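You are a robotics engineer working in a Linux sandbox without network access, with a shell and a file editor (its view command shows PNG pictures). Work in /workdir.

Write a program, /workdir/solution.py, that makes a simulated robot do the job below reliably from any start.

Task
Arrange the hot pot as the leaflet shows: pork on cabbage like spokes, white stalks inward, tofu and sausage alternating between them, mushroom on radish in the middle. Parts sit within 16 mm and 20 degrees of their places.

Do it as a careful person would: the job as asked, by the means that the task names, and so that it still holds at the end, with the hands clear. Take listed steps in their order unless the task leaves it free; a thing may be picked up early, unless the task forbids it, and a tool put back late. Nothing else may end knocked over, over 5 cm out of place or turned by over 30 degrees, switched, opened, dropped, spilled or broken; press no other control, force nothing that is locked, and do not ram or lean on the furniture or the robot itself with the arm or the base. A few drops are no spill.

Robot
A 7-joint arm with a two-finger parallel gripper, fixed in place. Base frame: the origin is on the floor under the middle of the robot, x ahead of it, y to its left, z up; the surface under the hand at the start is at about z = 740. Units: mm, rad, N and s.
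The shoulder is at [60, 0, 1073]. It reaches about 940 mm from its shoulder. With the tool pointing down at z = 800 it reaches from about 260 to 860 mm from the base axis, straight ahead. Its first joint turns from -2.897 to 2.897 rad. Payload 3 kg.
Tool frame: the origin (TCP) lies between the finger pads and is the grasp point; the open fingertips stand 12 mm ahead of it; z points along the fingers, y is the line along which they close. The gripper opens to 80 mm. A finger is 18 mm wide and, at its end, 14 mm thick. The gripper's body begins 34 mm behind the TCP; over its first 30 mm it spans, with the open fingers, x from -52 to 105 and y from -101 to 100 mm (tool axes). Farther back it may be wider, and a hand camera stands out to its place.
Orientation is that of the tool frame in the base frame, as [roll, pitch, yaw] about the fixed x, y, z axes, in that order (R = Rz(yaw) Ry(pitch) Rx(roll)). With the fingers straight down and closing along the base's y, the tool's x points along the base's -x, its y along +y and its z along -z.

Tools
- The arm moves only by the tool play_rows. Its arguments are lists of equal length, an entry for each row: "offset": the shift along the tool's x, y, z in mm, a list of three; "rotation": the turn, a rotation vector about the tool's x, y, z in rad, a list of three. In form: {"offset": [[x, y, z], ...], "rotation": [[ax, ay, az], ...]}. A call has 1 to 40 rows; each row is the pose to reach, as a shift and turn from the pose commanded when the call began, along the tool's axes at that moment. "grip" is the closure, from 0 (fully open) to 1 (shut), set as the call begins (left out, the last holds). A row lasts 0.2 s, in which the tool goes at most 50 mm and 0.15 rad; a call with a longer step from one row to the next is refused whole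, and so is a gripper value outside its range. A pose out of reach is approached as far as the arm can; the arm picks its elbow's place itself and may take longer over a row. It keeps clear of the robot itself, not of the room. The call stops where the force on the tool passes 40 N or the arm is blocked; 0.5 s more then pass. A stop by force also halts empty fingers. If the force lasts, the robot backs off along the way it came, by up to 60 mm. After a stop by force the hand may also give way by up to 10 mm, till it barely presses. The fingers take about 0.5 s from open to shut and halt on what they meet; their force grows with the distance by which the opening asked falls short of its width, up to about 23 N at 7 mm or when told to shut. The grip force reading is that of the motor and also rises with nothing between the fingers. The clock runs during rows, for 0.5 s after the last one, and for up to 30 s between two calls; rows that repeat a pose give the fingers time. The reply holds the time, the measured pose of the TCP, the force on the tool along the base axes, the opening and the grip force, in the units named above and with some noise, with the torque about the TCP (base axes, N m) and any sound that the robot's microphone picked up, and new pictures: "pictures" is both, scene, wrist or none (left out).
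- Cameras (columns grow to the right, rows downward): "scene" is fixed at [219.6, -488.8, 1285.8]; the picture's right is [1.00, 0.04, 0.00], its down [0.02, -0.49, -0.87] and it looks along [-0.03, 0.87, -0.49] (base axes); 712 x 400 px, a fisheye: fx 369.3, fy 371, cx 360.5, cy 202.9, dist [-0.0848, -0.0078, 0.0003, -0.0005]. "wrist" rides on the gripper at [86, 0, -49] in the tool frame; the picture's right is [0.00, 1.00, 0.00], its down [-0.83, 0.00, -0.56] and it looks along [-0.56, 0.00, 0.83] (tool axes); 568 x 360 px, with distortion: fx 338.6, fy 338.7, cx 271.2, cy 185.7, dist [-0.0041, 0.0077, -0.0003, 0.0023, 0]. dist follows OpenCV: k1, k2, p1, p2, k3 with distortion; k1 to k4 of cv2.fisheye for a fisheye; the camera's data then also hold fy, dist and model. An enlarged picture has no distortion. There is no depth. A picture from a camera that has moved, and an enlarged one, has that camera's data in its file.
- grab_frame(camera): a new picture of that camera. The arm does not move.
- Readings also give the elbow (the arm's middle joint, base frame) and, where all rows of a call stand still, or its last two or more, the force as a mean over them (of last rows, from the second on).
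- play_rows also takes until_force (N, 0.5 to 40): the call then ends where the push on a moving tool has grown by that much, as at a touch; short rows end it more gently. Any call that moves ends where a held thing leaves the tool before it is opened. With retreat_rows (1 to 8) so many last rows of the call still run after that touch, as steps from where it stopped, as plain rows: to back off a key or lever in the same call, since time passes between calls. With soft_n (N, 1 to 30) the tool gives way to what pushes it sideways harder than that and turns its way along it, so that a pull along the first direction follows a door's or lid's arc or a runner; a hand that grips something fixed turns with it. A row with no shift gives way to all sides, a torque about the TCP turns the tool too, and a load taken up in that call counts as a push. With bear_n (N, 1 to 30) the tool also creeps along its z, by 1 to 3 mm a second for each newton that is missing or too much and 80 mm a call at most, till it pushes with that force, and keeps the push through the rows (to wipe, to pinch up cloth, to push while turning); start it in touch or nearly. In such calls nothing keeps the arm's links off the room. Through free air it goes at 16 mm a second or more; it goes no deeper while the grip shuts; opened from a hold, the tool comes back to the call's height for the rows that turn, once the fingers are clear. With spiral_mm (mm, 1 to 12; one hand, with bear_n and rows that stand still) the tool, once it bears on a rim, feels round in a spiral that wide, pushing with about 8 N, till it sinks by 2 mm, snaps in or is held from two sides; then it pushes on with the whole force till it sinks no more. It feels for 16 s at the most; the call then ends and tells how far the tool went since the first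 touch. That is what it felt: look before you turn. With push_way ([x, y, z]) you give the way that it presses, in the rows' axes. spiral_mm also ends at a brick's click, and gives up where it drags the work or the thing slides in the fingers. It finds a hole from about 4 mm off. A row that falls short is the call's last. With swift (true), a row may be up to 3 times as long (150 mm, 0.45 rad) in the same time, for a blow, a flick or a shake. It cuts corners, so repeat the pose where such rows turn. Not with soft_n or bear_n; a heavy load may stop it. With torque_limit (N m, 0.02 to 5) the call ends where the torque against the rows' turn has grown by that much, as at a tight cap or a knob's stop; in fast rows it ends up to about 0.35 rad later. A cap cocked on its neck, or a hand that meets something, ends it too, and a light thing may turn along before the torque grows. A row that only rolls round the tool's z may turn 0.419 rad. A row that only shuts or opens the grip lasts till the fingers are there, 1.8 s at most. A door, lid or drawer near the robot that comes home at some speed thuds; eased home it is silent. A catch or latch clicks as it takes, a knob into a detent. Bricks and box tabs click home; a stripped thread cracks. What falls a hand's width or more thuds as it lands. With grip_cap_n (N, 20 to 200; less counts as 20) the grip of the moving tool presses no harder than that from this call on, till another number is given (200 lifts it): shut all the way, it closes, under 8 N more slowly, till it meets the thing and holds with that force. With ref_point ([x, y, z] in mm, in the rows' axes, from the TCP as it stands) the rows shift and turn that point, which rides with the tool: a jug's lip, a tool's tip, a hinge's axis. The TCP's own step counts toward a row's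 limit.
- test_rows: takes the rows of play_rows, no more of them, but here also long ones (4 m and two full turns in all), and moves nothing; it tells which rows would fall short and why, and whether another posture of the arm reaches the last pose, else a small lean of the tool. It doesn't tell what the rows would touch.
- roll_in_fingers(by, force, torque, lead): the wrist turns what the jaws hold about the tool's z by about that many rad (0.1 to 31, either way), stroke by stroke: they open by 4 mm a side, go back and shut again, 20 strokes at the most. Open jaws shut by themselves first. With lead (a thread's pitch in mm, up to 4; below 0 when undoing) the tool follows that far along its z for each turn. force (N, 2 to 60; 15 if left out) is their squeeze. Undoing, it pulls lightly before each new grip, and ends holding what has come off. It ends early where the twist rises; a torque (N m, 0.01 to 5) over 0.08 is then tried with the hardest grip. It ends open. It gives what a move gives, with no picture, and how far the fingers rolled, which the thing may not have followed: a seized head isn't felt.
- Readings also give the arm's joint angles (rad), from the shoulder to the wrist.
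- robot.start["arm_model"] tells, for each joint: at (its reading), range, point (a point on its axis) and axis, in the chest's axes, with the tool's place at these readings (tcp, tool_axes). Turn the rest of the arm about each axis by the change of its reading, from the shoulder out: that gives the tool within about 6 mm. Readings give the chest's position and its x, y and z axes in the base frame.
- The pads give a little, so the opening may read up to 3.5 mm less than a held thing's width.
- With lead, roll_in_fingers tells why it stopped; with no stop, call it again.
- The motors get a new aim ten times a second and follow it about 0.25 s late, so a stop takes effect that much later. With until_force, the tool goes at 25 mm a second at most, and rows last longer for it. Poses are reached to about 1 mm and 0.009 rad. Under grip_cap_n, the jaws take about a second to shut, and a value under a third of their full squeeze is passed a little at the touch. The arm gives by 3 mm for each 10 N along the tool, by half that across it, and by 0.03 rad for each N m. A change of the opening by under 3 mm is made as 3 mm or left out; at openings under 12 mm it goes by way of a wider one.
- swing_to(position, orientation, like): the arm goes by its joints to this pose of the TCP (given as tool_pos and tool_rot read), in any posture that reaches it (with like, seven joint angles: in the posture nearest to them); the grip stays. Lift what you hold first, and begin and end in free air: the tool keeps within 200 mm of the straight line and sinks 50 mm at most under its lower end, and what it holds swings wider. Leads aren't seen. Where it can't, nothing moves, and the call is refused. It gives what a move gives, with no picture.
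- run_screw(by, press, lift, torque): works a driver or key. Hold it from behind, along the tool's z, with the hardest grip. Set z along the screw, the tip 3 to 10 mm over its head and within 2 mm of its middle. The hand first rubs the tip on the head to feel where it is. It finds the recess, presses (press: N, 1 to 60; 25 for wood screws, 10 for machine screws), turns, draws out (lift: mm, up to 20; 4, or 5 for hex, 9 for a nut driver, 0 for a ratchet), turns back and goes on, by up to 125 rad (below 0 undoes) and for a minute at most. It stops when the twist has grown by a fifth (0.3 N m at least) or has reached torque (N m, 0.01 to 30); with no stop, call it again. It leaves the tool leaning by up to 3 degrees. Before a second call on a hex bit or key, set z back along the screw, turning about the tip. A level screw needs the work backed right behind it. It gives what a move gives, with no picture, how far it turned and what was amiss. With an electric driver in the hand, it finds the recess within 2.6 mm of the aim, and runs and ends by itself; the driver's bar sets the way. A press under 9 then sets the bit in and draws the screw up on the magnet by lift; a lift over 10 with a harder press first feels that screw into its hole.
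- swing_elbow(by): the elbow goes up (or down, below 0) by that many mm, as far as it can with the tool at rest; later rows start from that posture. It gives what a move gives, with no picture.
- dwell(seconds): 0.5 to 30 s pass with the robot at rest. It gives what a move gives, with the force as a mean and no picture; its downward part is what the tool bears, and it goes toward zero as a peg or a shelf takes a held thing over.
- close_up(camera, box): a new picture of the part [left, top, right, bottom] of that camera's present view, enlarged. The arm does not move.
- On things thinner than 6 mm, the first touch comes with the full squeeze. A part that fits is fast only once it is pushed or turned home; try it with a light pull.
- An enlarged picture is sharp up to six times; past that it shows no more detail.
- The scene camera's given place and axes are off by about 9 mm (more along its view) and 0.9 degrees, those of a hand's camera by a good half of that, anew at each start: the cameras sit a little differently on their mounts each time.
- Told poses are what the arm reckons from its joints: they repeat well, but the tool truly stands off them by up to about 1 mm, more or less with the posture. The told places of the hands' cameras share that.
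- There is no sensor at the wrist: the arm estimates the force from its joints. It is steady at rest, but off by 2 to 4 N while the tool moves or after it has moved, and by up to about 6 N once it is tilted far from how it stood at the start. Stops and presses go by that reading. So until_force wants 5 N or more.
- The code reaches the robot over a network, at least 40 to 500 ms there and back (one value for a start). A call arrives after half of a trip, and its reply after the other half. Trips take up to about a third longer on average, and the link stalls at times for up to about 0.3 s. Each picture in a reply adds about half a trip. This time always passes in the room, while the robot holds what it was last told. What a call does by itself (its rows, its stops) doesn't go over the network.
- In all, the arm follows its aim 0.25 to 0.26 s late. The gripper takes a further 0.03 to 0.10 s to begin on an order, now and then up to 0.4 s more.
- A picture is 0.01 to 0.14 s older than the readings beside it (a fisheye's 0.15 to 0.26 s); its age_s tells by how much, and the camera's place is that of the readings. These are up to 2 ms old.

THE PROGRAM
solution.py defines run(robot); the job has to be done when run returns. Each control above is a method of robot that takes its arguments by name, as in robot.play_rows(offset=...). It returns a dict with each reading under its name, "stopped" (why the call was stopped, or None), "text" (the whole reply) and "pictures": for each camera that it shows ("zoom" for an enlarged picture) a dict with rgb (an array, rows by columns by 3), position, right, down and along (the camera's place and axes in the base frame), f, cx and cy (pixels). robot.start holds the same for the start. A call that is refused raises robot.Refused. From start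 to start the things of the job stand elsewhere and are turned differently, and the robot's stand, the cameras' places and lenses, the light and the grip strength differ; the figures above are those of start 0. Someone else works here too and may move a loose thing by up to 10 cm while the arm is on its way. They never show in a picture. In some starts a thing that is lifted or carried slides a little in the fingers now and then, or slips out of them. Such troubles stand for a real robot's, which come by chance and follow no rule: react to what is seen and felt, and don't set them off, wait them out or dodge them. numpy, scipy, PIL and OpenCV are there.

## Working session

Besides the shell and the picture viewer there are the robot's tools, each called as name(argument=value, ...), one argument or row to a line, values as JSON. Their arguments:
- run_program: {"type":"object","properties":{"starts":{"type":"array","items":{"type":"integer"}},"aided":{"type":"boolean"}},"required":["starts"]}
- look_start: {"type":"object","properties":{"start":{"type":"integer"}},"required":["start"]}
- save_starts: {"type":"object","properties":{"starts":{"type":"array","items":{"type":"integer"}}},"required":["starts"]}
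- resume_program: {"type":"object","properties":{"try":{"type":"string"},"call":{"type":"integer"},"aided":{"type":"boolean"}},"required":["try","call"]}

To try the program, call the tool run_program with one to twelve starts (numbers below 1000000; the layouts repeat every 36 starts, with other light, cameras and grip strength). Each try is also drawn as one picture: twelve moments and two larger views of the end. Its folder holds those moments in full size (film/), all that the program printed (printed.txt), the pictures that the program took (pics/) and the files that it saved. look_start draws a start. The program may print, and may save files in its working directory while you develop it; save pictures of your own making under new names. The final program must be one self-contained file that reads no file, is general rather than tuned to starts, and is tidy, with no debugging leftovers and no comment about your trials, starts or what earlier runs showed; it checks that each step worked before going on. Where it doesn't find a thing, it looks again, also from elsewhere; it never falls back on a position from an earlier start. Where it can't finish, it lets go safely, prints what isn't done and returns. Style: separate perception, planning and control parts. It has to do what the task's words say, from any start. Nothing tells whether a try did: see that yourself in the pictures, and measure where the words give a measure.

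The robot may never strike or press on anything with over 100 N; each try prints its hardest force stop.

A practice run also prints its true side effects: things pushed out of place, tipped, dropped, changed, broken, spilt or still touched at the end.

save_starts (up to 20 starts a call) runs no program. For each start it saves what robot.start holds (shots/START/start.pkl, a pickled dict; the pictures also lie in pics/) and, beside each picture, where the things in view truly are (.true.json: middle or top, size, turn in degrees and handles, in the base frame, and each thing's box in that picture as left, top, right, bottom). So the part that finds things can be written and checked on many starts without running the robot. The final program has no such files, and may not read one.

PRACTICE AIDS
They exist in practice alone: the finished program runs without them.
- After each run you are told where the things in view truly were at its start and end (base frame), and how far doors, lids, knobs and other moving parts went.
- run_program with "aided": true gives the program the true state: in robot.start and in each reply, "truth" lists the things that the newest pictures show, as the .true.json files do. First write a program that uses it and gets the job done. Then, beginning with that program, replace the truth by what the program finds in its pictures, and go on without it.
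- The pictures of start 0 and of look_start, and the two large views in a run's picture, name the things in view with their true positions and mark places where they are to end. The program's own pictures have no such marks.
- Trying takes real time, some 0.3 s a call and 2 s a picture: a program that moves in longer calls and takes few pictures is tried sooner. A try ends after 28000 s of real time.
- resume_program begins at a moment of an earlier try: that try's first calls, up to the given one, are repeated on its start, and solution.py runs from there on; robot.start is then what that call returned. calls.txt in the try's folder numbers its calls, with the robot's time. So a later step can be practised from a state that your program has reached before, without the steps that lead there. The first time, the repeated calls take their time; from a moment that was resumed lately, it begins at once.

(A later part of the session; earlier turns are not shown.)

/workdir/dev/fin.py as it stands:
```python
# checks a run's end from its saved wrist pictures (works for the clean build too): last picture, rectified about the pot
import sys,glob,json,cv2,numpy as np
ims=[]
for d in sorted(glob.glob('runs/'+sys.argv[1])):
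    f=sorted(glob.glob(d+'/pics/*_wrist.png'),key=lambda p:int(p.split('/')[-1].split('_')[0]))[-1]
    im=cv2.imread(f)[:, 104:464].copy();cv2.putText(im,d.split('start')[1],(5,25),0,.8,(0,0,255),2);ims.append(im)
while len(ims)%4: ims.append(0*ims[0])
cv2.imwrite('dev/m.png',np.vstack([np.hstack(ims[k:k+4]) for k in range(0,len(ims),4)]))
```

run_program(
  starts=[32,33,34,35,978761,192491,64814,692026,757070,747972,27327,555772],
  aided=false,
)

```text
start 32: the program ran to its end; ended at 1526 s after 839 calls; force stops 0; side effects: none; picture: runs/051_start32/film.png
truly, at the start (base frame, mm): shallow pot middle [492.0, 346.0, 765.0], turned -46.0 degrees; cabbage stack middle [93.0, 588.0, 760.0], turned 60.0 degrees; pork slice middle [590.0, 61.0, 758.0], turned 148.0 degrees; tofu cube middle [721.0, 27.0, 764.0], turned -74.0 degrees; cabbage stack middle [182.0, 519.0, 760.0], turned 41.0 degrees; pork slice middle [645.0, 24.0, 758.0], turned 49.0 degrees; tofu cube middle [791.0, 114.0, 764.0], turned 98.0 degrees; cabbage stack middle [216.0, 434.0, 760.0], turned -98.0 degrees; pork slice middle [694.0, -60.0, 758.0], turned -158.0 degrees; tofu cube middle [790.0, 44.0, 764.0], turned -48.0 degrees; cabbage stack middle [186.0, 712.0, 756.0], turned -44.0 degrees; pork slice middle [653.0, 143.0, 758.0], turned 48.0 degrees; blood sausage slice middle [717.0, 247.0, 762.0], turned 150.0 degrees; cabbage stack middle [243.0, 616.0, 760.0], turned -115.0 degrees; pork slice middle [708.0, 93.0, 758.0], turned 50.0 degrees; blood sausage slice middle [823.0, 223.0, 757.0], turned 128.0 degrees
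truly, at the end (base frame, mm): shallow pot middle [492.0, 346.0, 765.0], turned -46.0 degrees; cabbage stack middle [515.0, 428.0, 754.0], turned 75.0 degrees; pork slice middle [551.0, 286.0, 768.0], turned -52.0 degrees; tofu cube middle [420.0, 276.0, 758.0], turned -46.0 degrees; cabbage stack middle [409.0, 326.0, 754.0], turned -165.0 degrees; pork slice middle [515.0, 427.0, 768.0], turned 72.0 degrees; tofu cube middle [468.0, 443.0, 758.0], turned -166.0 degrees; pork slice middle [410.0, 325.0, 768.0], turned -168.0 degrees; tofu cube middle [587.0, 319.0, 758.0], turned -106.0 degrees; cabbage stack middle [432.0, 407.0, 754.0], turned 137.0 degrees; pork slice middle [432.0, 407.0, 768.0], turned 133.0 degrees; blood sausage slice middle [395.0, 373.0, 756.0], turned -99.0 degrees; cabbage stack middle [575.0, 366.0, 754.0], turned 14.0 degrees; pork slice middle [573.0, 368.0, 768.0], turned 12.0 degrees; blood sausage slice middle [566.0, 416.0, 756.0], turned -157.0 degrees; cabbage stack middle [551.0, 285.0, 754.0], turned -45.0 degrees
Trying again: the fingers closed on no sausage.
Trying again: the pork has slipped out.
Trying again: the pork has slipped out.
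Trying again: the pork has slipped out.
Trying again: the pork has slipped out.
Trying again: the pork has slipped out.
The hot pot is arranged.

start 33: the program ran to its end; ended at 1104 s after 645 calls; force stops 0; side effects: none; picture: runs/051_start33/film.png
truly, at the start (base frame, mm): shallow pot middle [349.0, 360.0, 765.0], turned -45.0 degrees; cabbage stack middle [-58.0, 595.0, 760.0], turned -101.0 degrees; pork slice middle [440.0, 123.0, 758.0], turned 135.0 degrees; tofu cube middle [564.0, 213.0, 764.0], turned -42.0 degrees; cabbage stack middle [20.0, 529.0, 760.0], turned 42.0 degrees; pork slice middle [471.0, -8.0, 754.0], turned 21.0 degrees; tofu cube middle [616.0, 161.0, 764.0], turned -43.0 degrees; cabbage stack middle [74.0, 478.0, 760.0], turned 43.0 degrees; pork slice middle [567.0, -69.0, 755.0], turned 91.0 degrees; tofu cube middle [668.0, 108.0, 764.0], turned -47.0 degrees; cabbage stack middle [34.0, 687.0, 760.0], turned 6.0 degrees; pork slice middle [507.0, 177.0, 758.0], turned 5.0 degrees; blood sausage slice middle [758.0, 218.0, 750.0], turned 96.0 degrees; cabbage stack middle [96.0, 609.0, 760.0], turned 46.0 degrees; pork slice middle [567.0, 112.0, 758.0], turned 47.0 degrees; blood sausage slice middle [636.0, 243.0, 762.0], turned -118.0 degrees
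truly, at the end (base frame, mm): shallow pot middle [349.0, 360.0, 765.0], turned -45.0 degrees; cabbage stack middle [266.0, 337.0, 754.0], turned -164.0 degrees; pork slice middle [371.0, 441.0, 768.0], turned 74.0 degrees; tofu cube middle [323.0, 456.0, 758.0], turned -75.0 degrees; cabbage stack middle [327.0, 277.0, 754.0], turned -105.0 degrees; pork slice middle [327.0, 278.0, 768.0], turned -108.0 degrees; tofu cube middle [278.0, 289.0, 758.0], turned 45.0 degrees; cabbage stack middle [289.0, 421.0, 754.0], turned 136.0 degrees; pork slice middle [408.0, 301.0, 768.0], turned -51.0 degrees; tofu cube middle [446.0, 332.0, 758.0], turned -15.0 degrees; cabbage stack middle [372.0, 442.0, 754.0], turned 76.0 degrees; pork slice middle [290.0, 420.0, 768.0], turned 133.0 degrees; blood sausage slice middle [419.0, 429.0, 756.0], turned -109.0 degrees; cabbage stack middle [431.0, 380.0, 754.0], turned 16.0 degrees; pork slice middle [268.0, 337.0, 768.0], turned -166.0 degrees; blood sausage slice middle [254.0, 385.0, 756.0], turned 173.0 degrees
Trying again: the fingers closed on no cabbage.
The hot pot is arranged.

start 34: the program ran to its end; ended at 1240 s after 618 calls; force stops 0; side effects: none; picture: runs/051_start34/film.png
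truly, at the start (base frame, mm): shallow pot middle [446.0, 384.0, 765.0], turned -46.0 degrees; cabbage stack middle [44.0, 614.0, 760.0], turned 165.0 degrees; pork slice middle [665.0, 147.0, 758.0], turned -146.0 degrees; tofu cube middle [798.0, 129.0, 764.0], turned 48.0 degrees; cabbage stack middle [146.0, 566.0, 760.0], turned 49.0 degrees; pork slice middle [539.0, 80.0, 757.0], turned -107.0 degrees; tofu cube middle [722.0, 196.0, 764.0], turned -43.0 degrees; cabbage stack middle [166.0, 452.0, 759.0], turned -86.0 degrees; pork slice middle [652.0, -51.0, 753.0], turned -66.0 degrees; tofu cube middle [624.0, 216.0, 764.0], turned -44.0 degrees; cabbage stack middle [177.0, 700.0, 760.0], turned -81.0 degrees; pork slice middle [573.0, 163.0, 758.0], turned -71.0 degrees; blood sausage slice middle [817.0, 287.0, 750.0], turned -86.0 degrees; cabbage stack middle [225.0, 632.0, 760.0], turned 44.0 degrees; pork slice middle [715.0, 6.0, 753.0], turned 40.0 degrees; blood sausage slice middle [887.0, 231.0, 750.0], turned 62.0 degrees
truly, at the end (base frame, mm): shallow pot middle [446.0, 384.0, 765.0], turned -46.0 degrees; cabbage stack middle [385.0, 447.0, 754.0], turned 134.0 degrees; pork slice middle [469.0, 466.0, 768.0], turned 72.0 degrees; tofu cube middle [541.0, 356.0, 758.0], turned 73.0 degrees; cabbage stack middle [421.0, 301.0, 754.0], turned -106.0 degrees; pork slice middle [363.0, 363.0, 768.0], turned -166.0 degrees; tofu cube middle [374.0, 315.0, 758.0], turned 44.0 degrees; cabbage stack middle [362.0, 363.0, 754.0], turned -165.0 degrees; pork slice middle [527.0, 405.0, 768.0], turned 14.0 degrees; tofu cube middle [421.0, 481.0, 758.0], turned -166.0 degrees; cabbage stack middle [470.0, 467.0, 754.0], turned 74.0 degrees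; pork slice middle [388.0, 446.0, 768.0], turned 132.0 degrees; blood sausage slice middle [521.0, 462.0, 756.0], turned -68.0 degrees; cabbage stack middle [529.0, 404.0, 754.0], turned 16.0 degrees; pork slice middle [422.0, 303.0, 768.0], turned -107.0 degrees; blood sausage slice middle [468.0, 286.0, 756.0], turned 33.0 degrees
Trying again: the fingers closed on no sausage.
The hot pot is arranged.

start 35: the program ran to its end; ended at 1415 s after 709 calls; force stops 0; side effects: none; picture: runs/051_start35/film.png
truly, at the start (base frame, mm): shallow pot middle [455.0, 254.0, 765.0], turned -45.0 degrees; cabbage stack middle [85.0, 442.0, 760.0], turned 32.0 degrees; pork slice middle [551.0, -16.0, 758.0], turned 43.0 degrees; tofu cube middle [666.0, 98.0, 764.0], turned -42.0 degrees; cabbage stack middle [161.0, 426.0, 760.0], turned 39.0 degrees; pork slice middle [603.0, -69.0, 758.0], turned 46.0 degrees; tofu cube middle [799.0, -35.0, 764.0], turned 125.0 degrees; cabbage stack middle [176.0, 325.0, 759.0], turned -94.0 degrees; pork slice middle [655.0, -121.0, 758.0], turned 40.0 degrees; tofu cube middle [706.0, -156.0, 759.0], turned -22.0 degrees; cabbage stack middle [180.0, 606.0, 760.0], turned 133.0 degrees; pork slice middle [620.0, 40.0, 758.0], turned -161.0 degrees; blood sausage slice middle [820.0, 124.0, 750.0], turned 105.0 degrees; cabbage stack middle [141.0, 532.0, 760.0], turned -178.0 degrees; pork slice middle [880.0, 22.0, 752.0], turned -133.0 degrees; blood sausage slice middle [732.0, 126.0, 762.0], turned -161.0 degrees
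truly, at the end (base frame, mm): shallow pot middle [455.0, 254.0, 765.0], turned -45.0 degrees; cabbage stack middle [372.0, 231.0, 754.0], turned -165.0 degrees; pork slice middle [475.0, 335.0, 768.0], turned 73.0 degrees; tofu cube middle [428.0, 350.0, 758.0], turned -75.0 degrees; cabbage stack middle [433.0, 171.0, 754.0], turned -105.0 degrees; pork slice middle [373.0, 231.0, 768.0], turned -166.0 degrees; tofu cube middle [384.0, 183.0, 758.0], turned 45.0 degrees; cabbage stack middle [537.0, 276.0, 754.0], turned 16.0 degrees; pork slice middle [433.0, 173.0, 768.0], turned -105.0 degrees; tofu cube middle [557.0, 227.0, 758.0], turned 165.0 degrees; cabbage stack middle [393.0, 314.0, 754.0], turned 135.0 degrees; pork slice middle [394.0, 313.0, 768.0], turned 134.0 degrees; blood sausage slice middle [482.0, 159.0, 756.0], turned 70.0 degrees; cabbage stack middle [476.0, 337.0, 754.0], turned 76.0 degrees; pork slice middle [514.0, 194.0, 768.0], turned -47.0 degrees; blood sausage slice middle [360.0, 280.0, 756.0], turned 125.0 degrees
The hot pot is arranged.

start 978761: the program ran to its end; ended at 1095 s after 647 calls; force stops 0; side effects: none; picture: runs/051_start978761/film.png
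truly, at the start (base frame, mm): shallow pot middle [471.0, 339.0, 765.0], turned -46.0 degrees; cabbage stack middle [18.0, 529.0, 756.0], turned 81.0 degrees; pork slice middle [518.0, 32.0, 756.0], turned 175.0 degrees; tofu cube middle [652.0, 205.0, 764.0], turned 5.0 degrees; cabbage stack middle [125.0, 460.0, 760.0], turned -34.0 degrees; pork slice middle [602.0, 17.0, 758.0], turned 45.0 degrees; tofu cube middle [720.0, 130.0, 764.0], turned -44.0 degrees; cabbage stack middle [199.0, 421.0, 760.0], turned 47.0 degrees; pork slice middle [631.0, -67.0, 758.0], turned -97.0 degrees; tofu cube middle [763.0, -14.0, 759.0], turned -6.0 degrees; cabbage stack middle [97.0, 611.0, 758.0], turned 153.0 degrees; pork slice middle [592.0, 128.0, 758.0], turned -113.0 degrees; blood sausage slice middle [762.0, 282.0, 750.0], turned 127.0 degrees; cabbage stack middle [185.0, 550.0, 760.0], turned 159.0 degrees; pork slice middle [670.0, 82.0, 758.0], turned 46.0 degrees; blood sausage slice middle [861.0, 185.0, 750.0], turned -83.0 degrees
truly, at the end (base frame, mm): shallow pot middle [471.0, 339.0, 765.0], turned -46.0 degrees; cabbage stack middle [412.0, 400.0, 754.0], turned 136.0 degrees; pork slice middle [449.0, 258.0, 768.0], turned -106.0 degrees; tofu cube middle [399.0, 269.0, 758.0], turned 132.0 degrees; cabbage stack middle [387.0, 318.0, 754.0], turned -166.0 degrees; pork slice middle [389.0, 319.0, 768.0], turned -168.0 degrees; tofu cube middle [448.0, 435.0, 758.0], turned 104.0 degrees; cabbage stack middle [448.0, 257.0, 754.0], turned -107.0 degrees; pork slice middle [529.0, 278.0, 768.0], turned -48.0 degrees; tofu cube middle [566.0, 310.0, 758.0], turned -16.0 degrees; cabbage stack middle [494.0, 422.0, 754.0], turned 74.0 degrees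; pork slice middle [412.0, 399.0, 768.0], turned 133.0 degrees; blood sausage slice middle [375.0, 367.0, 756.0], turned -164.0 degrees; cabbage stack middle [554.0, 359.0, 754.0], turned 15.0 degrees; pork slice middle [494.0, 420.0, 768.0], turned 72.0 degrees; blood sausage slice middle [543.0, 408.0, 756.0], turned -118.0 degrees
Trying again: the fingers closed on no sausage.
The hot pot is arranged.

start 192491: the program ran to its end; ended at 1633 s after 777 calls; force stops 0; side effects: none; picture: runs/051_start192491/film.png
truly, at the start (base frame, mm): shallow pot middle [455.0, 254.0, 765.0], turned -45.0 degrees; cabbage stack middle [85.0, 442.0, 760.0], turned 32.0 degrees; pork slice middle [551.0, -16.0, 758.0], turned 43.0 degrees; tofu cube middle [666.0, 98.0, 764.0], turned -42.0 degrees; cabbage stack middle [161.0, 426.0, 760.0], turned 39.0 degrees; pork slice middle [603.0, -69.0, 758.0], turned 46.0 degrees; tofu cube middle [799.0, -35.0, 764.0], turned 125.0 degrees; cabbage stack middle [176.0, 325.0, 759.0], turned -94.0 degrees; pork slice middle [655.0, -121.0, 758.0], turned 40.0 degrees; tofu cube middle [706.0, -156.0, 759.0], turned -22.0 degrees; cabbage stack middle [180.0, 606.0, 760.0], turned 133.0 degrees; pork slice middle [620.0, 40.0, 758.0], turned -161.0 degrees; blood sausage slice middle [820.0, 124.0, 750.0], turned 105.0 degrees; cabbage stack middle [141.0, 532.0, 760.0], turned -178.0 degrees; pork slice middle [880.0, 22.0, 752.0], turned -133.0 degrees; blood sausage slice middle [732.0, 126.0, 762.0], turned -161.0 degrees
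truly, at the end (base frame, mm): shallow pot middle [455.0, 254.0, 765.0], turned -45.0 degrees; cabbage stack middle [372.0, 230.0, 754.0], turned -166.0 degrees; pork slice middle [394.0, 312.0, 768.0], turned 133.0 degrees; tofu cube middle [428.0, 349.0, 758.0], turned -75.0 degrees; cabbage stack middle [431.0, 170.0, 754.0], turned -103.0 degrees; pork slice middle [374.0, 230.0, 768.0], turned -167.0 degrees; tofu cube middle [385.0, 181.0, 758.0], turned -45.0 degrees; cabbage stack middle [537.0, 275.0, 754.0], turned 16.0 degrees; pork slice middle [536.0, 275.0, 768.0], turned 13.0 degrees; tofu cube middle [557.0, 223.0, 758.0], turned 166.0 degrees; cabbage stack middle [394.0, 314.0, 754.0], turned 135.0 degrees; pork slice middle [433.0, 172.0, 768.0], turned -105.0 degrees; blood sausage slice middle [481.0, 157.0, 756.0], turned -55.0 degrees; cabbage stack middle [478.0, 341.0, 754.0], turned 75.0 degrees; pork slice middle [514.0, 194.0, 768.0], turned -46.0 degrees; blood sausage slice middle [360.0, 279.0, 756.0], turned 143.0 degrees
Trying again: the cabbage has slipped out.
Trying again: a piece of sausage has moved.
Trying again: the pork has slipped out.
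Trying again: the pork has slipped out.
The hot pot is arranged.

start 64814: the program ran to its end; ended at 1101 s after 602 calls; force stops 0; side effects: none; picture: runs/051_start64814/film.png
truly, at the start (base frame, mm): shallow pot middle [454.0, 250.0, 765.0], turned -48.0 degrees; cabbage stack middle [74.0, 520.0, 760.0], turned -97.0 degrees; pork slice middle [554.0, -8.0, 758.0], turned 43.0 degrees; tofu cube middle [670.0, 107.0, 764.0], turned -42.0 degrees; cabbage stack middle [135.0, 448.0, 760.0], turned 38.0 degrees; pork slice middle [607.0, -61.0, 758.0], turned 46.0 degrees; tofu cube middle [722.0, 54.0, 764.0], turned -43.0 degrees; cabbage stack middle [185.0, 393.0, 760.0], turned 39.0 degrees; pork slice middle [659.0, -113.0, 758.0], turned 41.0 degrees; tofu cube middle [693.0, -161.0, 759.0], turned 165.0 degrees; cabbage stack middle [167.0, 577.0, 760.0], turned 44.0 degrees; pork slice middle [631.0, 47.0, 758.0], turned 78.0 degrees; blood sausage slice middle [832.0, 10.0, 762.0], turned -84.0 degrees; cabbage stack middle [217.0, 522.0, 760.0], turned 41.0 degrees; pork slice middle [695.0, -28.0, 758.0], turned 33.0 degrees; blood sausage slice middle [808.0, 92.0, 762.0], turned 144.0 degrees
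truly, at the end (base frame, mm): shallow pot middle [454.0, 250.0, 765.0], turned -48.0 degrees; cabbage stack middle [397.0, 312.0, 754.0], turned 133.0 degrees; pork slice middle [479.0, 329.0, 768.0], turned 71.0 degrees; tofu cube middle [434.0, 347.0, 758.0], turned -78.0 degrees; cabbage stack middle [371.0, 230.0, 754.0], turned -168.0 degrees; pork slice middle [372.0, 230.0, 768.0], turned -169.0 degrees; tofu cube middle [381.0, 182.0, 758.0], turned -48.0 degrees; cabbage stack middle [429.0, 166.0, 754.0], turned -108.0 degrees; pork slice middle [431.0, 168.0, 768.0], turned -110.0 degrees; tofu cube middle [550.0, 218.0, 758.0], turned 162.0 degrees; cabbage stack middle [482.0, 330.0, 754.0], turned 73.0 degrees; pork slice middle [397.0, 310.0, 768.0], turned 131.0 degrees; blood sausage slice middle [529.0, 314.0, 756.0], turned 5.0 degrees; cabbage stack middle [533.0, 266.0, 754.0], turned 12.0 degrees; pork slice middle [531.0, 262.0, 768.0], turned 11.0 degrees; blood sausage slice middle [476.0, 151.0, 756.0], turned 165.0 degrees
The hot pot is arranged.

start 692026: the program ran to its end; ended at 1227 s after 616 calls; force stops 0; side effects: none; picture: runs/051_start692026/film.png
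truly, at the start (base frame, mm): shallow pot middle [446.0, 384.0, 765.0], turned -46.0 degrees; cabbage stack middle [44.0, 614.0, 760.0], turned 165.0 degrees; pork slice middle [665.0, 147.0, 758.0], turned -146.0 degrees; tofu cube middle [798.0, 129.0, 764.0], turned 48.0 degrees; cabbage stack middle [146.0, 566.0, 760.0], turned 49.0 degrees; pork slice middle [539.0, 80.0, 757.0], turned -107.0 degrees; tofu cube middle [722.0, 196.0, 764.0], turned -43.0 degrees; cabbage stack middle [166.0, 452.0, 759.0], turned -86.0 degrees; pork slice middle [652.0, -51.0, 753.0], turned -66.0 degrees; tofu cube middle [624.0, 216.0, 764.0], turned -44.0 degrees; cabbage stack middle [177.0, 700.0, 760.0], turned -81.0 degrees; pork slice middle [573.0, 163.0, 758.0], turned -71.0 degrees; blood sausage slice middle [817.0, 287.0, 750.0], turned -86.0 degrees; cabbage stack middle [225.0, 632.0, 760.0], turned 44.0 degrees; pork slice middle [715.0, 6.0, 753.0], turned 40.0 degrees; blood sausage slice middle [887.0, 231.0, 750.0], turned 62.0 degrees
truly, at the end (base frame, mm): shallow pot middle [446.0, 384.0, 765.0], turned -46.0 degrees; cabbage stack middle [386.0, 446.0, 754.0], turned 134.0 degrees; pork slice middle [468.0, 465.0, 768.0], turned 73.0 degrees; tofu cube middle [541.0, 357.0, 758.0], turned 74.0 degrees; cabbage stack middle [422.0, 301.0, 754.0], turned -104.0 degrees; pork slice middle [363.0, 363.0, 768.0], turned -166.0 degrees; tofu cube middle [374.0, 314.0, 758.0], turned 45.0 degrees; cabbage stack middle [362.0, 363.0, 754.0], turned -166.0 degrees; pork slice middle [527.0, 405.0, 768.0], turned 13.0 degrees; tofu cube middle [421.0, 481.0, 758.0], turned 14.0 degrees; cabbage stack middle [470.0, 467.0, 754.0], turned 74.0 degrees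; pork slice middle [390.0, 448.0, 768.0], turned 131.0 degrees; blood sausage slice middle [519.0, 453.0, 756.0], turned -31.0 degrees; cabbage stack middle [527.0, 405.0, 754.0], turned 17.0 degrees; pork slice middle [426.0, 301.0, 768.0], turned -108.0 degrees; cabbage stack middle [506.0, 322.0, 754.0], turned -46.0 degrees
The hot pot is arranged.

start 757070: the program ran to its end; ended at 1095 s after 674 calls; force stops 0; side effects: none; picture: runs/051_start757070/film.png
truly, at the start (base frame, mm): shallow pot middle [455.0, 254.0, 765.0], turned -45.0 degrees; cabbage stack middle [110.0, 382.0, 760.0], turned -96.0 degrees; pork slice middle [589.0, -25.0, 758.0], turned -136.0 degrees; tofu cube middle [687.0, 85.0, 764.0], turned -41.0 degrees; cabbage stack middle [208.0, 643.0, 760.0], turned 10.0 degrees; pork slice middle [625.0, -83.0, 758.0], turned 47.0 degrees; tofu cube middle [739.0, 34.0, 764.0], turned -42.0 degrees; cabbage stack middle [165.0, 298.0, 759.0], turned -148.0 degrees; pork slice middle [652.0, -154.0, 758.0], turned 71.0 degrees; tofu cube middle [792.0, -18.0, 764.0], turned -47.0 degrees; cabbage stack middle [136.0, 591.0, 758.0], turned -37.0 degrees; pork slice middle [638.0, 36.0, 758.0], turned 46.0 degrees; blood sausage slice middle [753.0, 93.0, 762.0], turned 97.0 degrees; cabbage stack middle [186.0, 511.0, 760.0], turned 28.0 degrees; pork slice middle [691.0, -16.0, 758.0], turned 47.0 degrees; blood sausage slice middle [805.0, 160.0, 750.0], turned 111.0 degrees
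truly, at the end (base frame, mm): shallow pot middle [455.0, 254.0, 765.0], turned -45.0 degrees; cabbage stack middle [432.0, 170.0, 754.0], turned -106.0 degrees; pork slice middle [433.0, 172.0, 768.0], turned -106.0 degrees; tofu cube middle [430.0, 351.0, 758.0], turned -75.0 degrees; cabbage stack middle [478.0, 337.0, 754.0], turned 76.0 degrees; pork slice middle [476.0, 335.0, 768.0], turned 74.0 degrees; tofu cube middle [384.0, 184.0, 758.0], turned -136.0 degrees; cabbage stack middle [371.0, 232.0, 754.0], turned -165.0 degrees; pork slice middle [536.0, 275.0, 768.0], turned 14.0 degrees; tofu cube middle [551.0, 227.0, 758.0], turned -16.0 degrees; cabbage stack middle [395.0, 314.0, 754.0], turned 137.0 degrees; pork slice middle [514.0, 195.0, 768.0], turned -47.0 degrees; blood sausage slice middle [481.0, 158.0, 756.0], turned 172.0 degrees; cabbage stack middle [539.0, 276.0, 754.0], turned 16.0 degrees; pork slice middle [397.0, 313.0, 768.0], turned 133.0 degrees; blood sausage slice middle [525.0, 323.0, 756.0], turned 168.0 degrees
Trying again: the radish has slipped out.
The hot pot is arranged.

start 747972: the program ran to its end; ended at 1009 s after 578 calls; force stops 0; side effects: none; picture: runs/051_start747972/film.png
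truly, at the start (base frame, mm): shallow pot middle [607.0, -99.0, 765.0], turned -90.0 degrees; cabbage stack middle [443.0, 361.0, 755.0], turned 7.0 degrees; pork slice middle [431.0, -374.0, 758.0], turned 26.0 degrees; tofu cube middle [625.0, -350.0, 764.0], turned -84.0 degrees; cabbage stack middle [447.0, 224.0, 760.0], turned 171.0 degrees; pork slice middle [466.0, -432.0, 758.0], turned 4.0 degrees; tofu cube middle [629.0, -424.0, 764.0], turned -85.0 degrees; cabbage stack middle [489.0, 157.0, 760.0], turned 2.0 degrees; pork slice middle [487.0, -521.0, 758.0], turned 93.0 degrees; tofu cube middle [588.0, -515.0, 764.0], turned -6.0 degrees; cabbage stack middle [536.0, 314.0, 760.0], turned 80.0 degrees; pork slice middle [566.0, -354.0, 758.0], turned 94.0 degrees; blood sausage slice middle [779.0, -418.0, 750.0], turned -78.0 degrees; cabbage stack middle [593.0, 240.0, 760.0], turned 4.0 degrees; pork slice middle [560.0, -427.0, 758.0], turned 5.0 degrees; blood sausage slice middle [791.0, -484.0, 750.0], turned 28.0 degrees
truly, at the end (base frame, mm): shallow pot middle [607.0, -99.0, 765.0], turned -90.0 degrees; cabbage stack middle [607.0, -15.0, 754.0], turned 91.0 degrees; pork slice middle [534.0, -58.0, 768.0], turned 148.0 degrees; tofu cube middle [657.0, -13.0, 758.0], turned -120.0 degrees; cabbage stack middle [533.0, -56.0, 754.0], turned 150.0 degrees; pork slice middle [681.0, -142.0, 768.0], turned -33.0 degrees; tofu cube middle [507.0, -98.0, 758.0], turned 0.0 degrees; cabbage stack middle [532.0, -142.0, 754.0], turned -151.0 degrees; pork slice middle [608.0, -184.0, 768.0], turned -98.0 degrees; tofu cube middle [655.0, -187.0, 758.0], turned 30.0 degrees; cabbage stack middle [682.0, -57.0, 754.0], turned 30.0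 degrees; pork slice middle [607.0, -16.0, 768.0], turned 88.0 degrees; blood sausage slice middle [554.0, -4.0, 756.0], turned -83.0 degrees; cabbage stack middle [681.0, -144.0, 754.0], turned -30.0 degrees; pork slice middle [681.0, -58.0, 768.0], turned 29.0 degrees; blood sausage slice middle [708.0, -99.0, 756.0], turned 5.0 degrees
The hot pot is arranged.

start 27327: the program ran to its end; ended at 1438 s after 695 calls; force stops 0; side effects: none; picture: runs/051_start27327/film.png
truly, at the start (base frame, mm): shallow pot middle [452.0, -89.0, 765.0], turned -90.0 degrees; cabbage stack middle [320.0, 362.0, 760.0], turned 20.0 degrees; pork slice middle [276.0, -327.0, 754.0], turned -50.0 degrees; tofu cube middle [292.0, -571.0, 756.0], turned 85.0 degrees; cabbage stack middle [345.0, 261.0, 760.0], turned -27.0 degrees; pork slice middle [298.0, -423.0, 758.0], turned 52.0 degrees; tofu cube middle [510.0, -401.0, 764.0], turned -171.0 degrees; cabbage stack middle [329.0, 176.0, 760.0], turned -6.0 degrees; pork slice middle [392.0, -526.0, 758.0], turned -136.0 degrees; tofu cube middle [565.0, -556.0, 759.0], turned 163.0 degrees; cabbage stack middle [436.0, 353.0, 760.0], turned -47.0 degrees; pork slice middle [430.0, -348.0, 758.0], turned 1.0 degrees; blood sausage slice middle [650.0, -457.0, 750.0], turned -103.0 degrees; cabbage stack middle [443.0, 244.0, 760.0], turned -4.0 degrees; pork slice middle [426.0, -411.0, 758.0], turned -7.0 degrees; blood sausage slice middle [626.0, -517.0, 750.0], turned 149.0 degrees
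truly, at the end (base frame, mm): shallow pot middle [452.0, -89.0, 765.0], turned -90.0 degrees; cabbage stack middle [452.0, -4.0, 754.0], turned 91.0 degrees; pork slice middle [377.0, -129.0, 768.0], turned -152.0 degrees; tofu cube middle [507.0, -184.0, 758.0], turned -60.0 degrees; cabbage stack middle [378.0, -46.0, 754.0], turned 150.0 degrees; pork slice middle [379.0, -47.0, 768.0], turned 148.0 degrees; tofu cube middle [503.0, -3.0, 758.0], turned -30.0 degrees; cabbage stack middle [377.0, -132.0, 754.0], turned -149.0 degrees; pork slice middle [452.0, -173.0, 768.0], turned -88.0 degrees; tofu cube middle [353.0, -86.0, 758.0], turned -2.0 degrees; cabbage stack middle [526.0, -47.0, 754.0], turned 31.0 degrees; pork slice middle [452.0, -4.0, 768.0], turned 90.0 degrees; blood sausage slice middle [403.0, -4.0, 756.0], turned 32.0 degrees; cabbage stack middle [526.0, -132.0, 754.0], turned -30.0 degrees; pork slice middle [525.0, -48.0, 768.0], turned 30.0 degrees; blood sausage slice middle [550.0, -89.0, 756.0], turned -116.0 degrees
The hot pot is arranged.

start 555772: the program ran to its end; ended at 1030 s after 598 calls; force stops 0; side effects: none; picture: runs/051_start555772/film.png
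truly, at the start (base frame, mm): shallow pot middle [496.0, 235.0, 765.0], turned -44.0 degrees; cabbage stack middle [105.0, 446.0, 760.0], turned 154.0 degrees; pork slice middle [621.0, 14.0, 758.0], turned -9.0 degrees; tofu cube middle [705.0, 71.0, 764.0], turned -42.0 degrees; cabbage stack middle [148.0, 327.0, 759.0], turned 180.0 degrees; pork slice middle [598.0, -135.0, 753.0], turned -29.0 degrees; tofu cube middle [757.0, 19.0, 764.0], turned -43.0 degrees; cabbage stack middle [221.0, 276.0, 760.0], turned 50.0 degrees; pork slice middle [694.0, -148.0, 758.0], turned 41.0 degrees; tofu cube middle [840.0, -57.0, 764.0], turned 129.0 degrees; cabbage stack middle [212.0, 593.0, 756.0], turned 16.0 degrees; pork slice middle [736.0, -193.0, 753.0], turned -111.0 degrees; blood sausage slice middle [905.0, 76.0, 750.0], turned -33.0 degrees; cabbage stack middle [268.0, 472.0, 760.0], turned 45.0 degrees; pork slice middle [675.0, -62.0, 758.0], turned -179.0 degrees; blood sausage slice middle [805.0, 151.0, 750.0], turned -72.0 degrees
truly, at the end (base frame, mm): shallow pot middle [496.0, 235.0, 765.0], turned -44.0 degrees; cabbage stack middle [518.0, 318.0, 754.0], turned 75.0 degrees; pork slice middle [438.0, 294.0, 768.0], turned 130.0 degrees; tofu cube middle [470.0, 330.0, 758.0], turned -74.0 degrees; cabbage stack middle [413.0, 211.0, 754.0], turned -166.0 degrees; pork slice middle [470.0, 153.0, 768.0], turned -106.0 degrees; tofu cube middle [427.0, 164.0, 758.0], turned 136.0 degrees; cabbage stack middle [475.0, 149.0, 754.0], turned -104.0 degrees; pork slice middle [578.0, 258.0, 768.0], turned 13.0 degrees; tofu cube middle [594.0, 211.0, 758.0], turned 76.0 degrees; cabbage stack middle [437.0, 294.0, 754.0], turned 137.0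 degrees; pork slice middle [557.0, 176.0, 768.0], turned -47.0 degrees; blood sausage slice middle [523.0, 137.0, 756.0], turned -23.0 degrees; cabbage stack middle [579.0, 257.0, 754.0], turned 16.0 degrees; pork slice middle [517.0, 316.0, 768.0], turned 76.0 degrees; blood sausage slice middle [401.0, 259.0, 756.0], turned -46.0 degrees
The hot pot is arranged.
```

```bash
cd /workdir && python3 dev/fin.py "051_*" && cat > dev/meas.py <<'EOF'
import numpy as np
D={
32:((492,346,-46),"c515,428,75 p551,286,-52 t420,276,-46 c409,326,-165 p515,427,72 t468,443,-166 p410,325,-168 t587,319,-106 c432,407,137 p432,407,133 s395,373,0 c575,366,14 p573,368,12 s566,416,0 c551,285,-45"),
33:((349,360,-45),"c266,337,-164 p371,441,74 t323,456,-75 c327,277,-105 p327,278,-108 t278,289,45 c289,421,136 p408,301,-51 t446,332,-15 c372,442,76 p290,420,133 s419,429,0 c431,380,16 p268,337,-166 s254,385,0"),
34:((446,384,-46),"c385,447,134 p469,466,72 t541,356,73 c421,301,-106 p363,363,-166 t374,315,44 c362,363,-165 p527,405,14 t421,481,-166 c470,467,74 p388,446,132 s521,462,0 c529,404,16 p422,303,-107 s468,286,0"),
35:((455,254,-45),"c372,231,-165 p475,335,73 t428,350,-75 c433,171,-105 p373,231,-166 t384,183,45 c537,276,16 p433,173,-105 t557,227,165 c393,314,135 p394,313,134 s482,159,0 c476,337,76 p514,194,-47 s360,280,0"),
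978761:((471,339,-46),"c412,400,136 p449,258,-106 t399,269,132 c387,318,-166 p389,319,-168 t448,435,104 c448,257,-107 p529,278,-48 t566,310,-16 c494,422,74 p412,399,133 s375,367,0 c554,359,15 p494,420,72 s543,408,0"),
192491:((455,254,-45),"c372,230,-166 p394,312,133 t428,349,-75 c431,170,-103 p374,230,-167 t385,181,-45 c537,275,16 p536,275,13 t557,223,166 c394,314,135 p433,172,-105 s481,157,0 c478,341,75 p514,194,-46 s360,279,0"),
64814:((454,250,-48),"c397,312,133 p479,329,71 t434,347,-78 c371,230,-168 p372,230,-169 t381,182,-48 c429,166,-108 p431,168,-110 t550,218,162 c482,330,73 p397,310,131 s529,314,0 c533,266,12 p531,262,11 s476,151,0"),
692026:((446,384,-46),"c386,446,134 p468,465,73 t541,357,74 c422,301,-104 p363,363,-166 t374,314,45 c362,363,-166 p527,405,13 t421,481,14 c470,467,74 p390,448,131 s519,453,0 c527,405,17 p426,301,-108 c506,322,-46"),
757070:((455,254,-45),"c432,170,-106 p433,172,-106 t430,351,-75 c478,337,76 p476,335,74 t384,184,-136 c371,232,-165 p536,275,14 t551,227,-16 c395,314,137 p514,195,-47 s481,158,0 c539,276,16 p397,313,133 s525,323,0"),
747972:((607,-99,-90),"c607,-15,91 p534,-58,148 t657,-13,-120 c533,-56,150 p681,-142,-33 t507,-98,0 c532,-142,-151 p608,-184,-98 t655,-187,30 c682,-57,30 p607,-16,88 s554,-4,0 c681,-144,-30 p681,-58,29 s708,-99,0"),
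27327:((452,-89,-90),"c452,-4,91 p377,-129,-152 t507,-184,-60 c378,-46,150 p379,-47,148 t503,-3,-30 c377,-132,-149 p452,-173,-88 t353,-86,-2 c526,-47,31 p452,-4,90 s403,-4,0 c526,-132,-30 p525,-48,30 s550,-89,0"),
555772:((496,235,-44),"c518,318,75 p438,294,130 t470,330,-74 c413,211,-166 p470,153,-106 t427,164,136 c475,149,-104 p578,258,13 t594,211,76 c437,294,137 p557,176,-47 s523,137,0 c579,257,16 p517,316,76 s401,259,0")}
P={'c':(87,range(0,360,60),360),'p':(83,range(0,360,60),360),'t':(105,(30,150,270),90),'s':(105,(90,210,330),0)}
for n,((x,y,h),s) in D.items():
    best=None
    for hh in (h,h+180):
        e=[]
        for it in s.split():
            r,angs,per=P[it[0]];px,py,yaw=map(float,it[1:].split(','))
            d,a=min((np.hypot(px-x-r*np.cos(np.radians(hh+a)),py-y-r*np.sin(np.radians(hh+a))),a) for a in angs)
            e.append((d,abs((yaw-hh-a+per/2)%per-per/2) if per else 0))
        m=np.max(e,0)
        if best is None or m[0]<best[0][0]: best=(m,hh-h)
    print(n,'worst %.1f mm %.0f deg'%tuple(best[0]),'pot heading +',best[1])
EOF
python3 dev/meas.py; cmp solution.py dev/final_v2.py && cmp solution.py runs/051_start32/solution.py && echo same
```

```text
32 worst 6.2 mm 6 deg pot heading + 0
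33 worst 6.8 mm 6 deg pot heading + 0
34 worst 6.0 mm 2 deg pot heading + 0
35 worst 6.5 mm 2 deg pot heading + 0
978761 worst 6.4 mm 2 deg pot heading + 0
192491 worst 6.8 mm 2 deg pot heading + 0
64814 worst 7.0 mm 2 deg pot heading + 0
692026 worst 6.2 mm 3 deg pot heading + 0
757070 worst 6.7 mm 2 deg pot heading + 0
747972 worst 5.5 mm 8 deg pot heading + 0
27327 worst 7.0 mm 2 deg pot heading + 0
555772 worst 7.0 mm 6 deg pot heading + 0
same
```

View /workdir/dev/m.png

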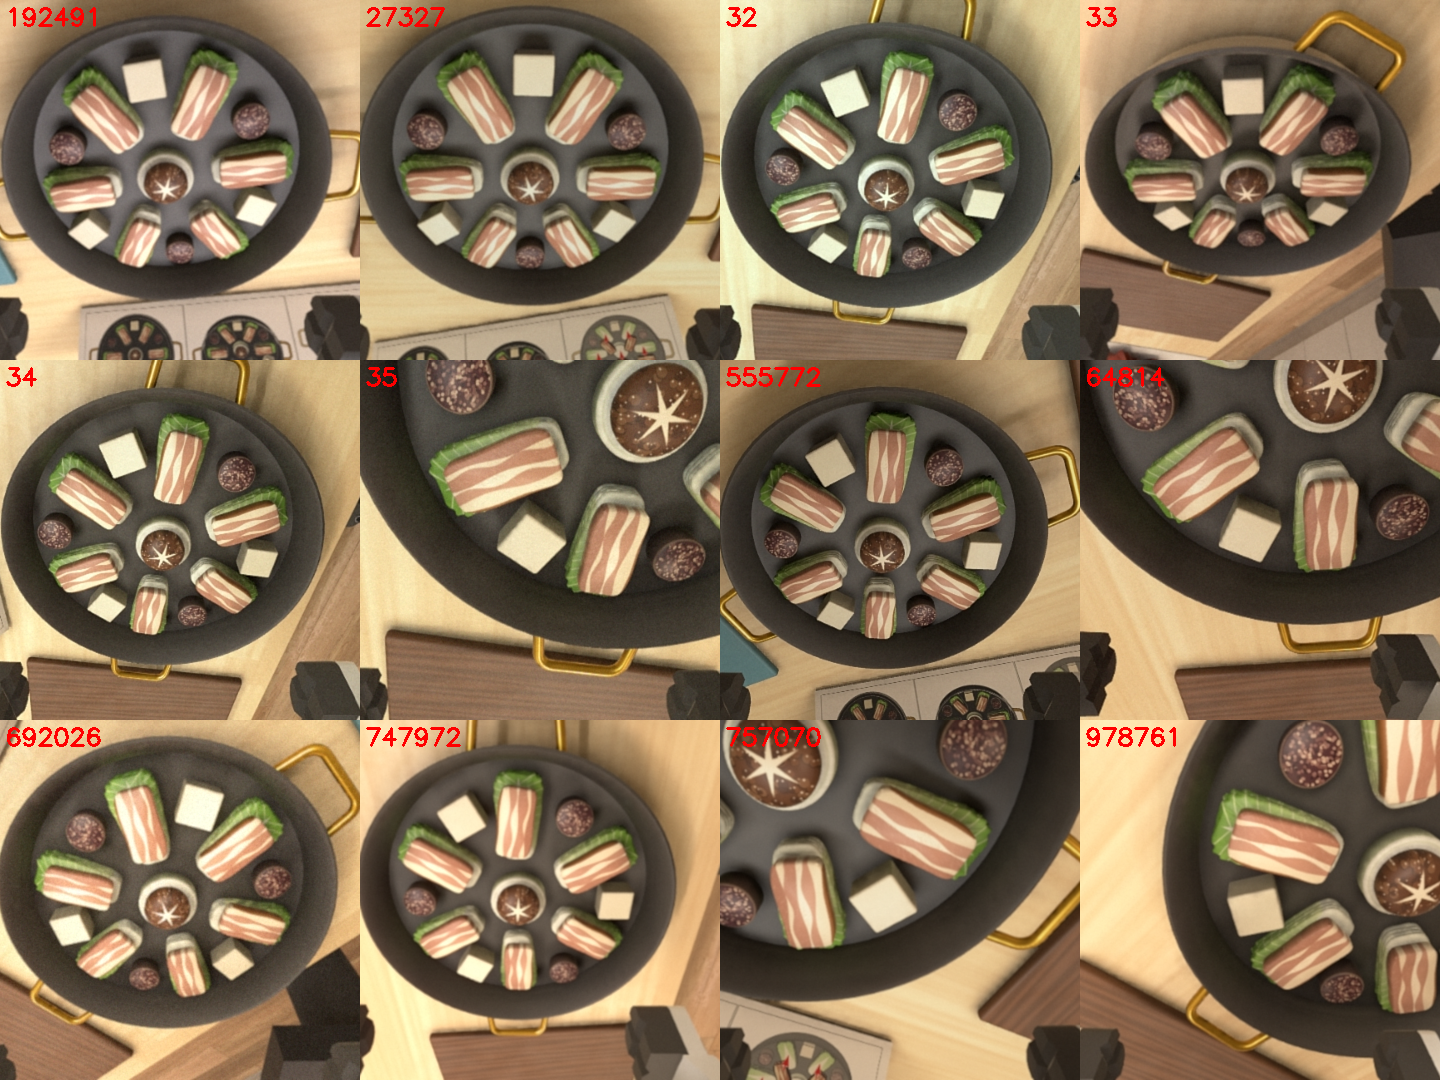

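View /workdir/runs/051_start32/film.png

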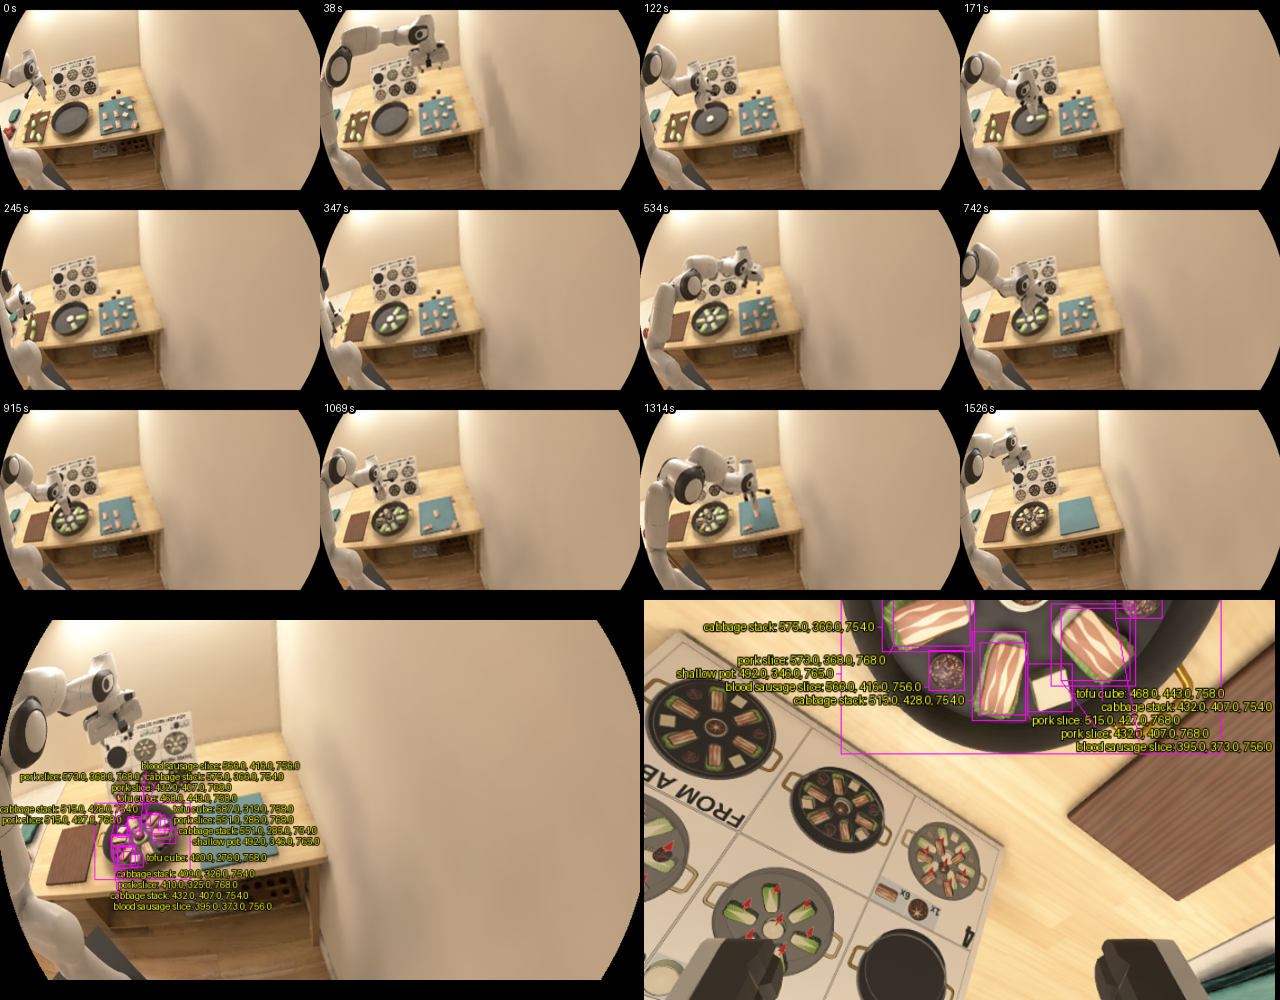

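```bash
cd /workdir && for s in 35 64814 757070 978761 34; do d=runs/051_start$s; echo "$s: $(ls $d/pics/*.png | wc -l) pics, last: $(ls $d/pics/*_wrist.png | xargs -n1 basename | sort -n | tail -4 | tr '\n' ' ')"; tail -7 $d/calls.txt | cut -c1-110; done; python3 - <<'EOF'
import glob,cv2,numpy as np
rows=[]
for s in (35,64814,757070,978761):
    d=f'runs/051_start{s}'
    fs=sorted(glob.glob(d+'/pics/*_wrist.png'),key=lambda p:int(p.split('/')[-1].split('_')[0]))[-3:]
    ims=[cv2.resize(cv2.imread(f),(426,270)) for f in fs]
    e=cv2.imread(sorted(glob.glob(d+'/film/*.png'))[-1]);ims.append(cv2.resize(e,(480,270)))
    r=np.hstack(ims);cv2.putText(r,str(s),(5,25),0,.8,(0,0,255),2);rows.append(r)
cv2.imwrite('dev/m2.png',np.vstack(rows))
EOF
```

```text
35: 167 pics, last: 751_wrist.png 754_wrist.png 758_wrist.png 761_wrist.png 
703 1402.9 s play_rows
704 1403.9 s play_rows
705 1404.5 s test_rows
706 1407.8 s play_rows
707 1408.8 s play_rows
708 1412.5 s test_rows
709 1415.3 s play_rows
64814: 140 pics, last: 644_wrist.png 647_wrist.png 650_wrist.png 654_wrist.png 
596 1089.6 s play_rows
597 1090.5 s play_rows
598 1091.1 s test_rows
599 1094.4 s play_rows
600 1095.4 s play_rows
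601 1098.5 s test_rows
602 1100.6 s play_rows
757070: 151 pics, last: 715_wrist.png 718_wrist.png 721_wrist.png 724_wrist.png 
668 1088.3 s play_rows
669 1089.1 s play_rows
670 1090.5 s test_rows
671 1092.5 s play_rows
672 1093.8 s swing_elbow
673 1093.8 s test_rows
674 1094.6 s play_rows
978761: 153 pics, last: 689_wrist.png 692_wrist.png 695_wrist.png 698_wrist.png 
641 1085.2 s play_rows
642 1086.0 s play_rows
643 1086.3 s test_rows
644 1089.7 s play_rows
645 1090.5 s play_rows
646 1091.9 s test_rows
647 1095.3 s play_rows
34: 143 pics, last: 663_wrist.png 667_wrist.png 670_wrist.png 673_wrist.png 
612 1227.8 s play_rows
613 1228.8 s play_rows
614 1229.5 s test_rows
615 1232.6 s play_rows
616 1233.7 s play_rows
617 1236.9 s test_rows
618 1239.3 s play_rows
```

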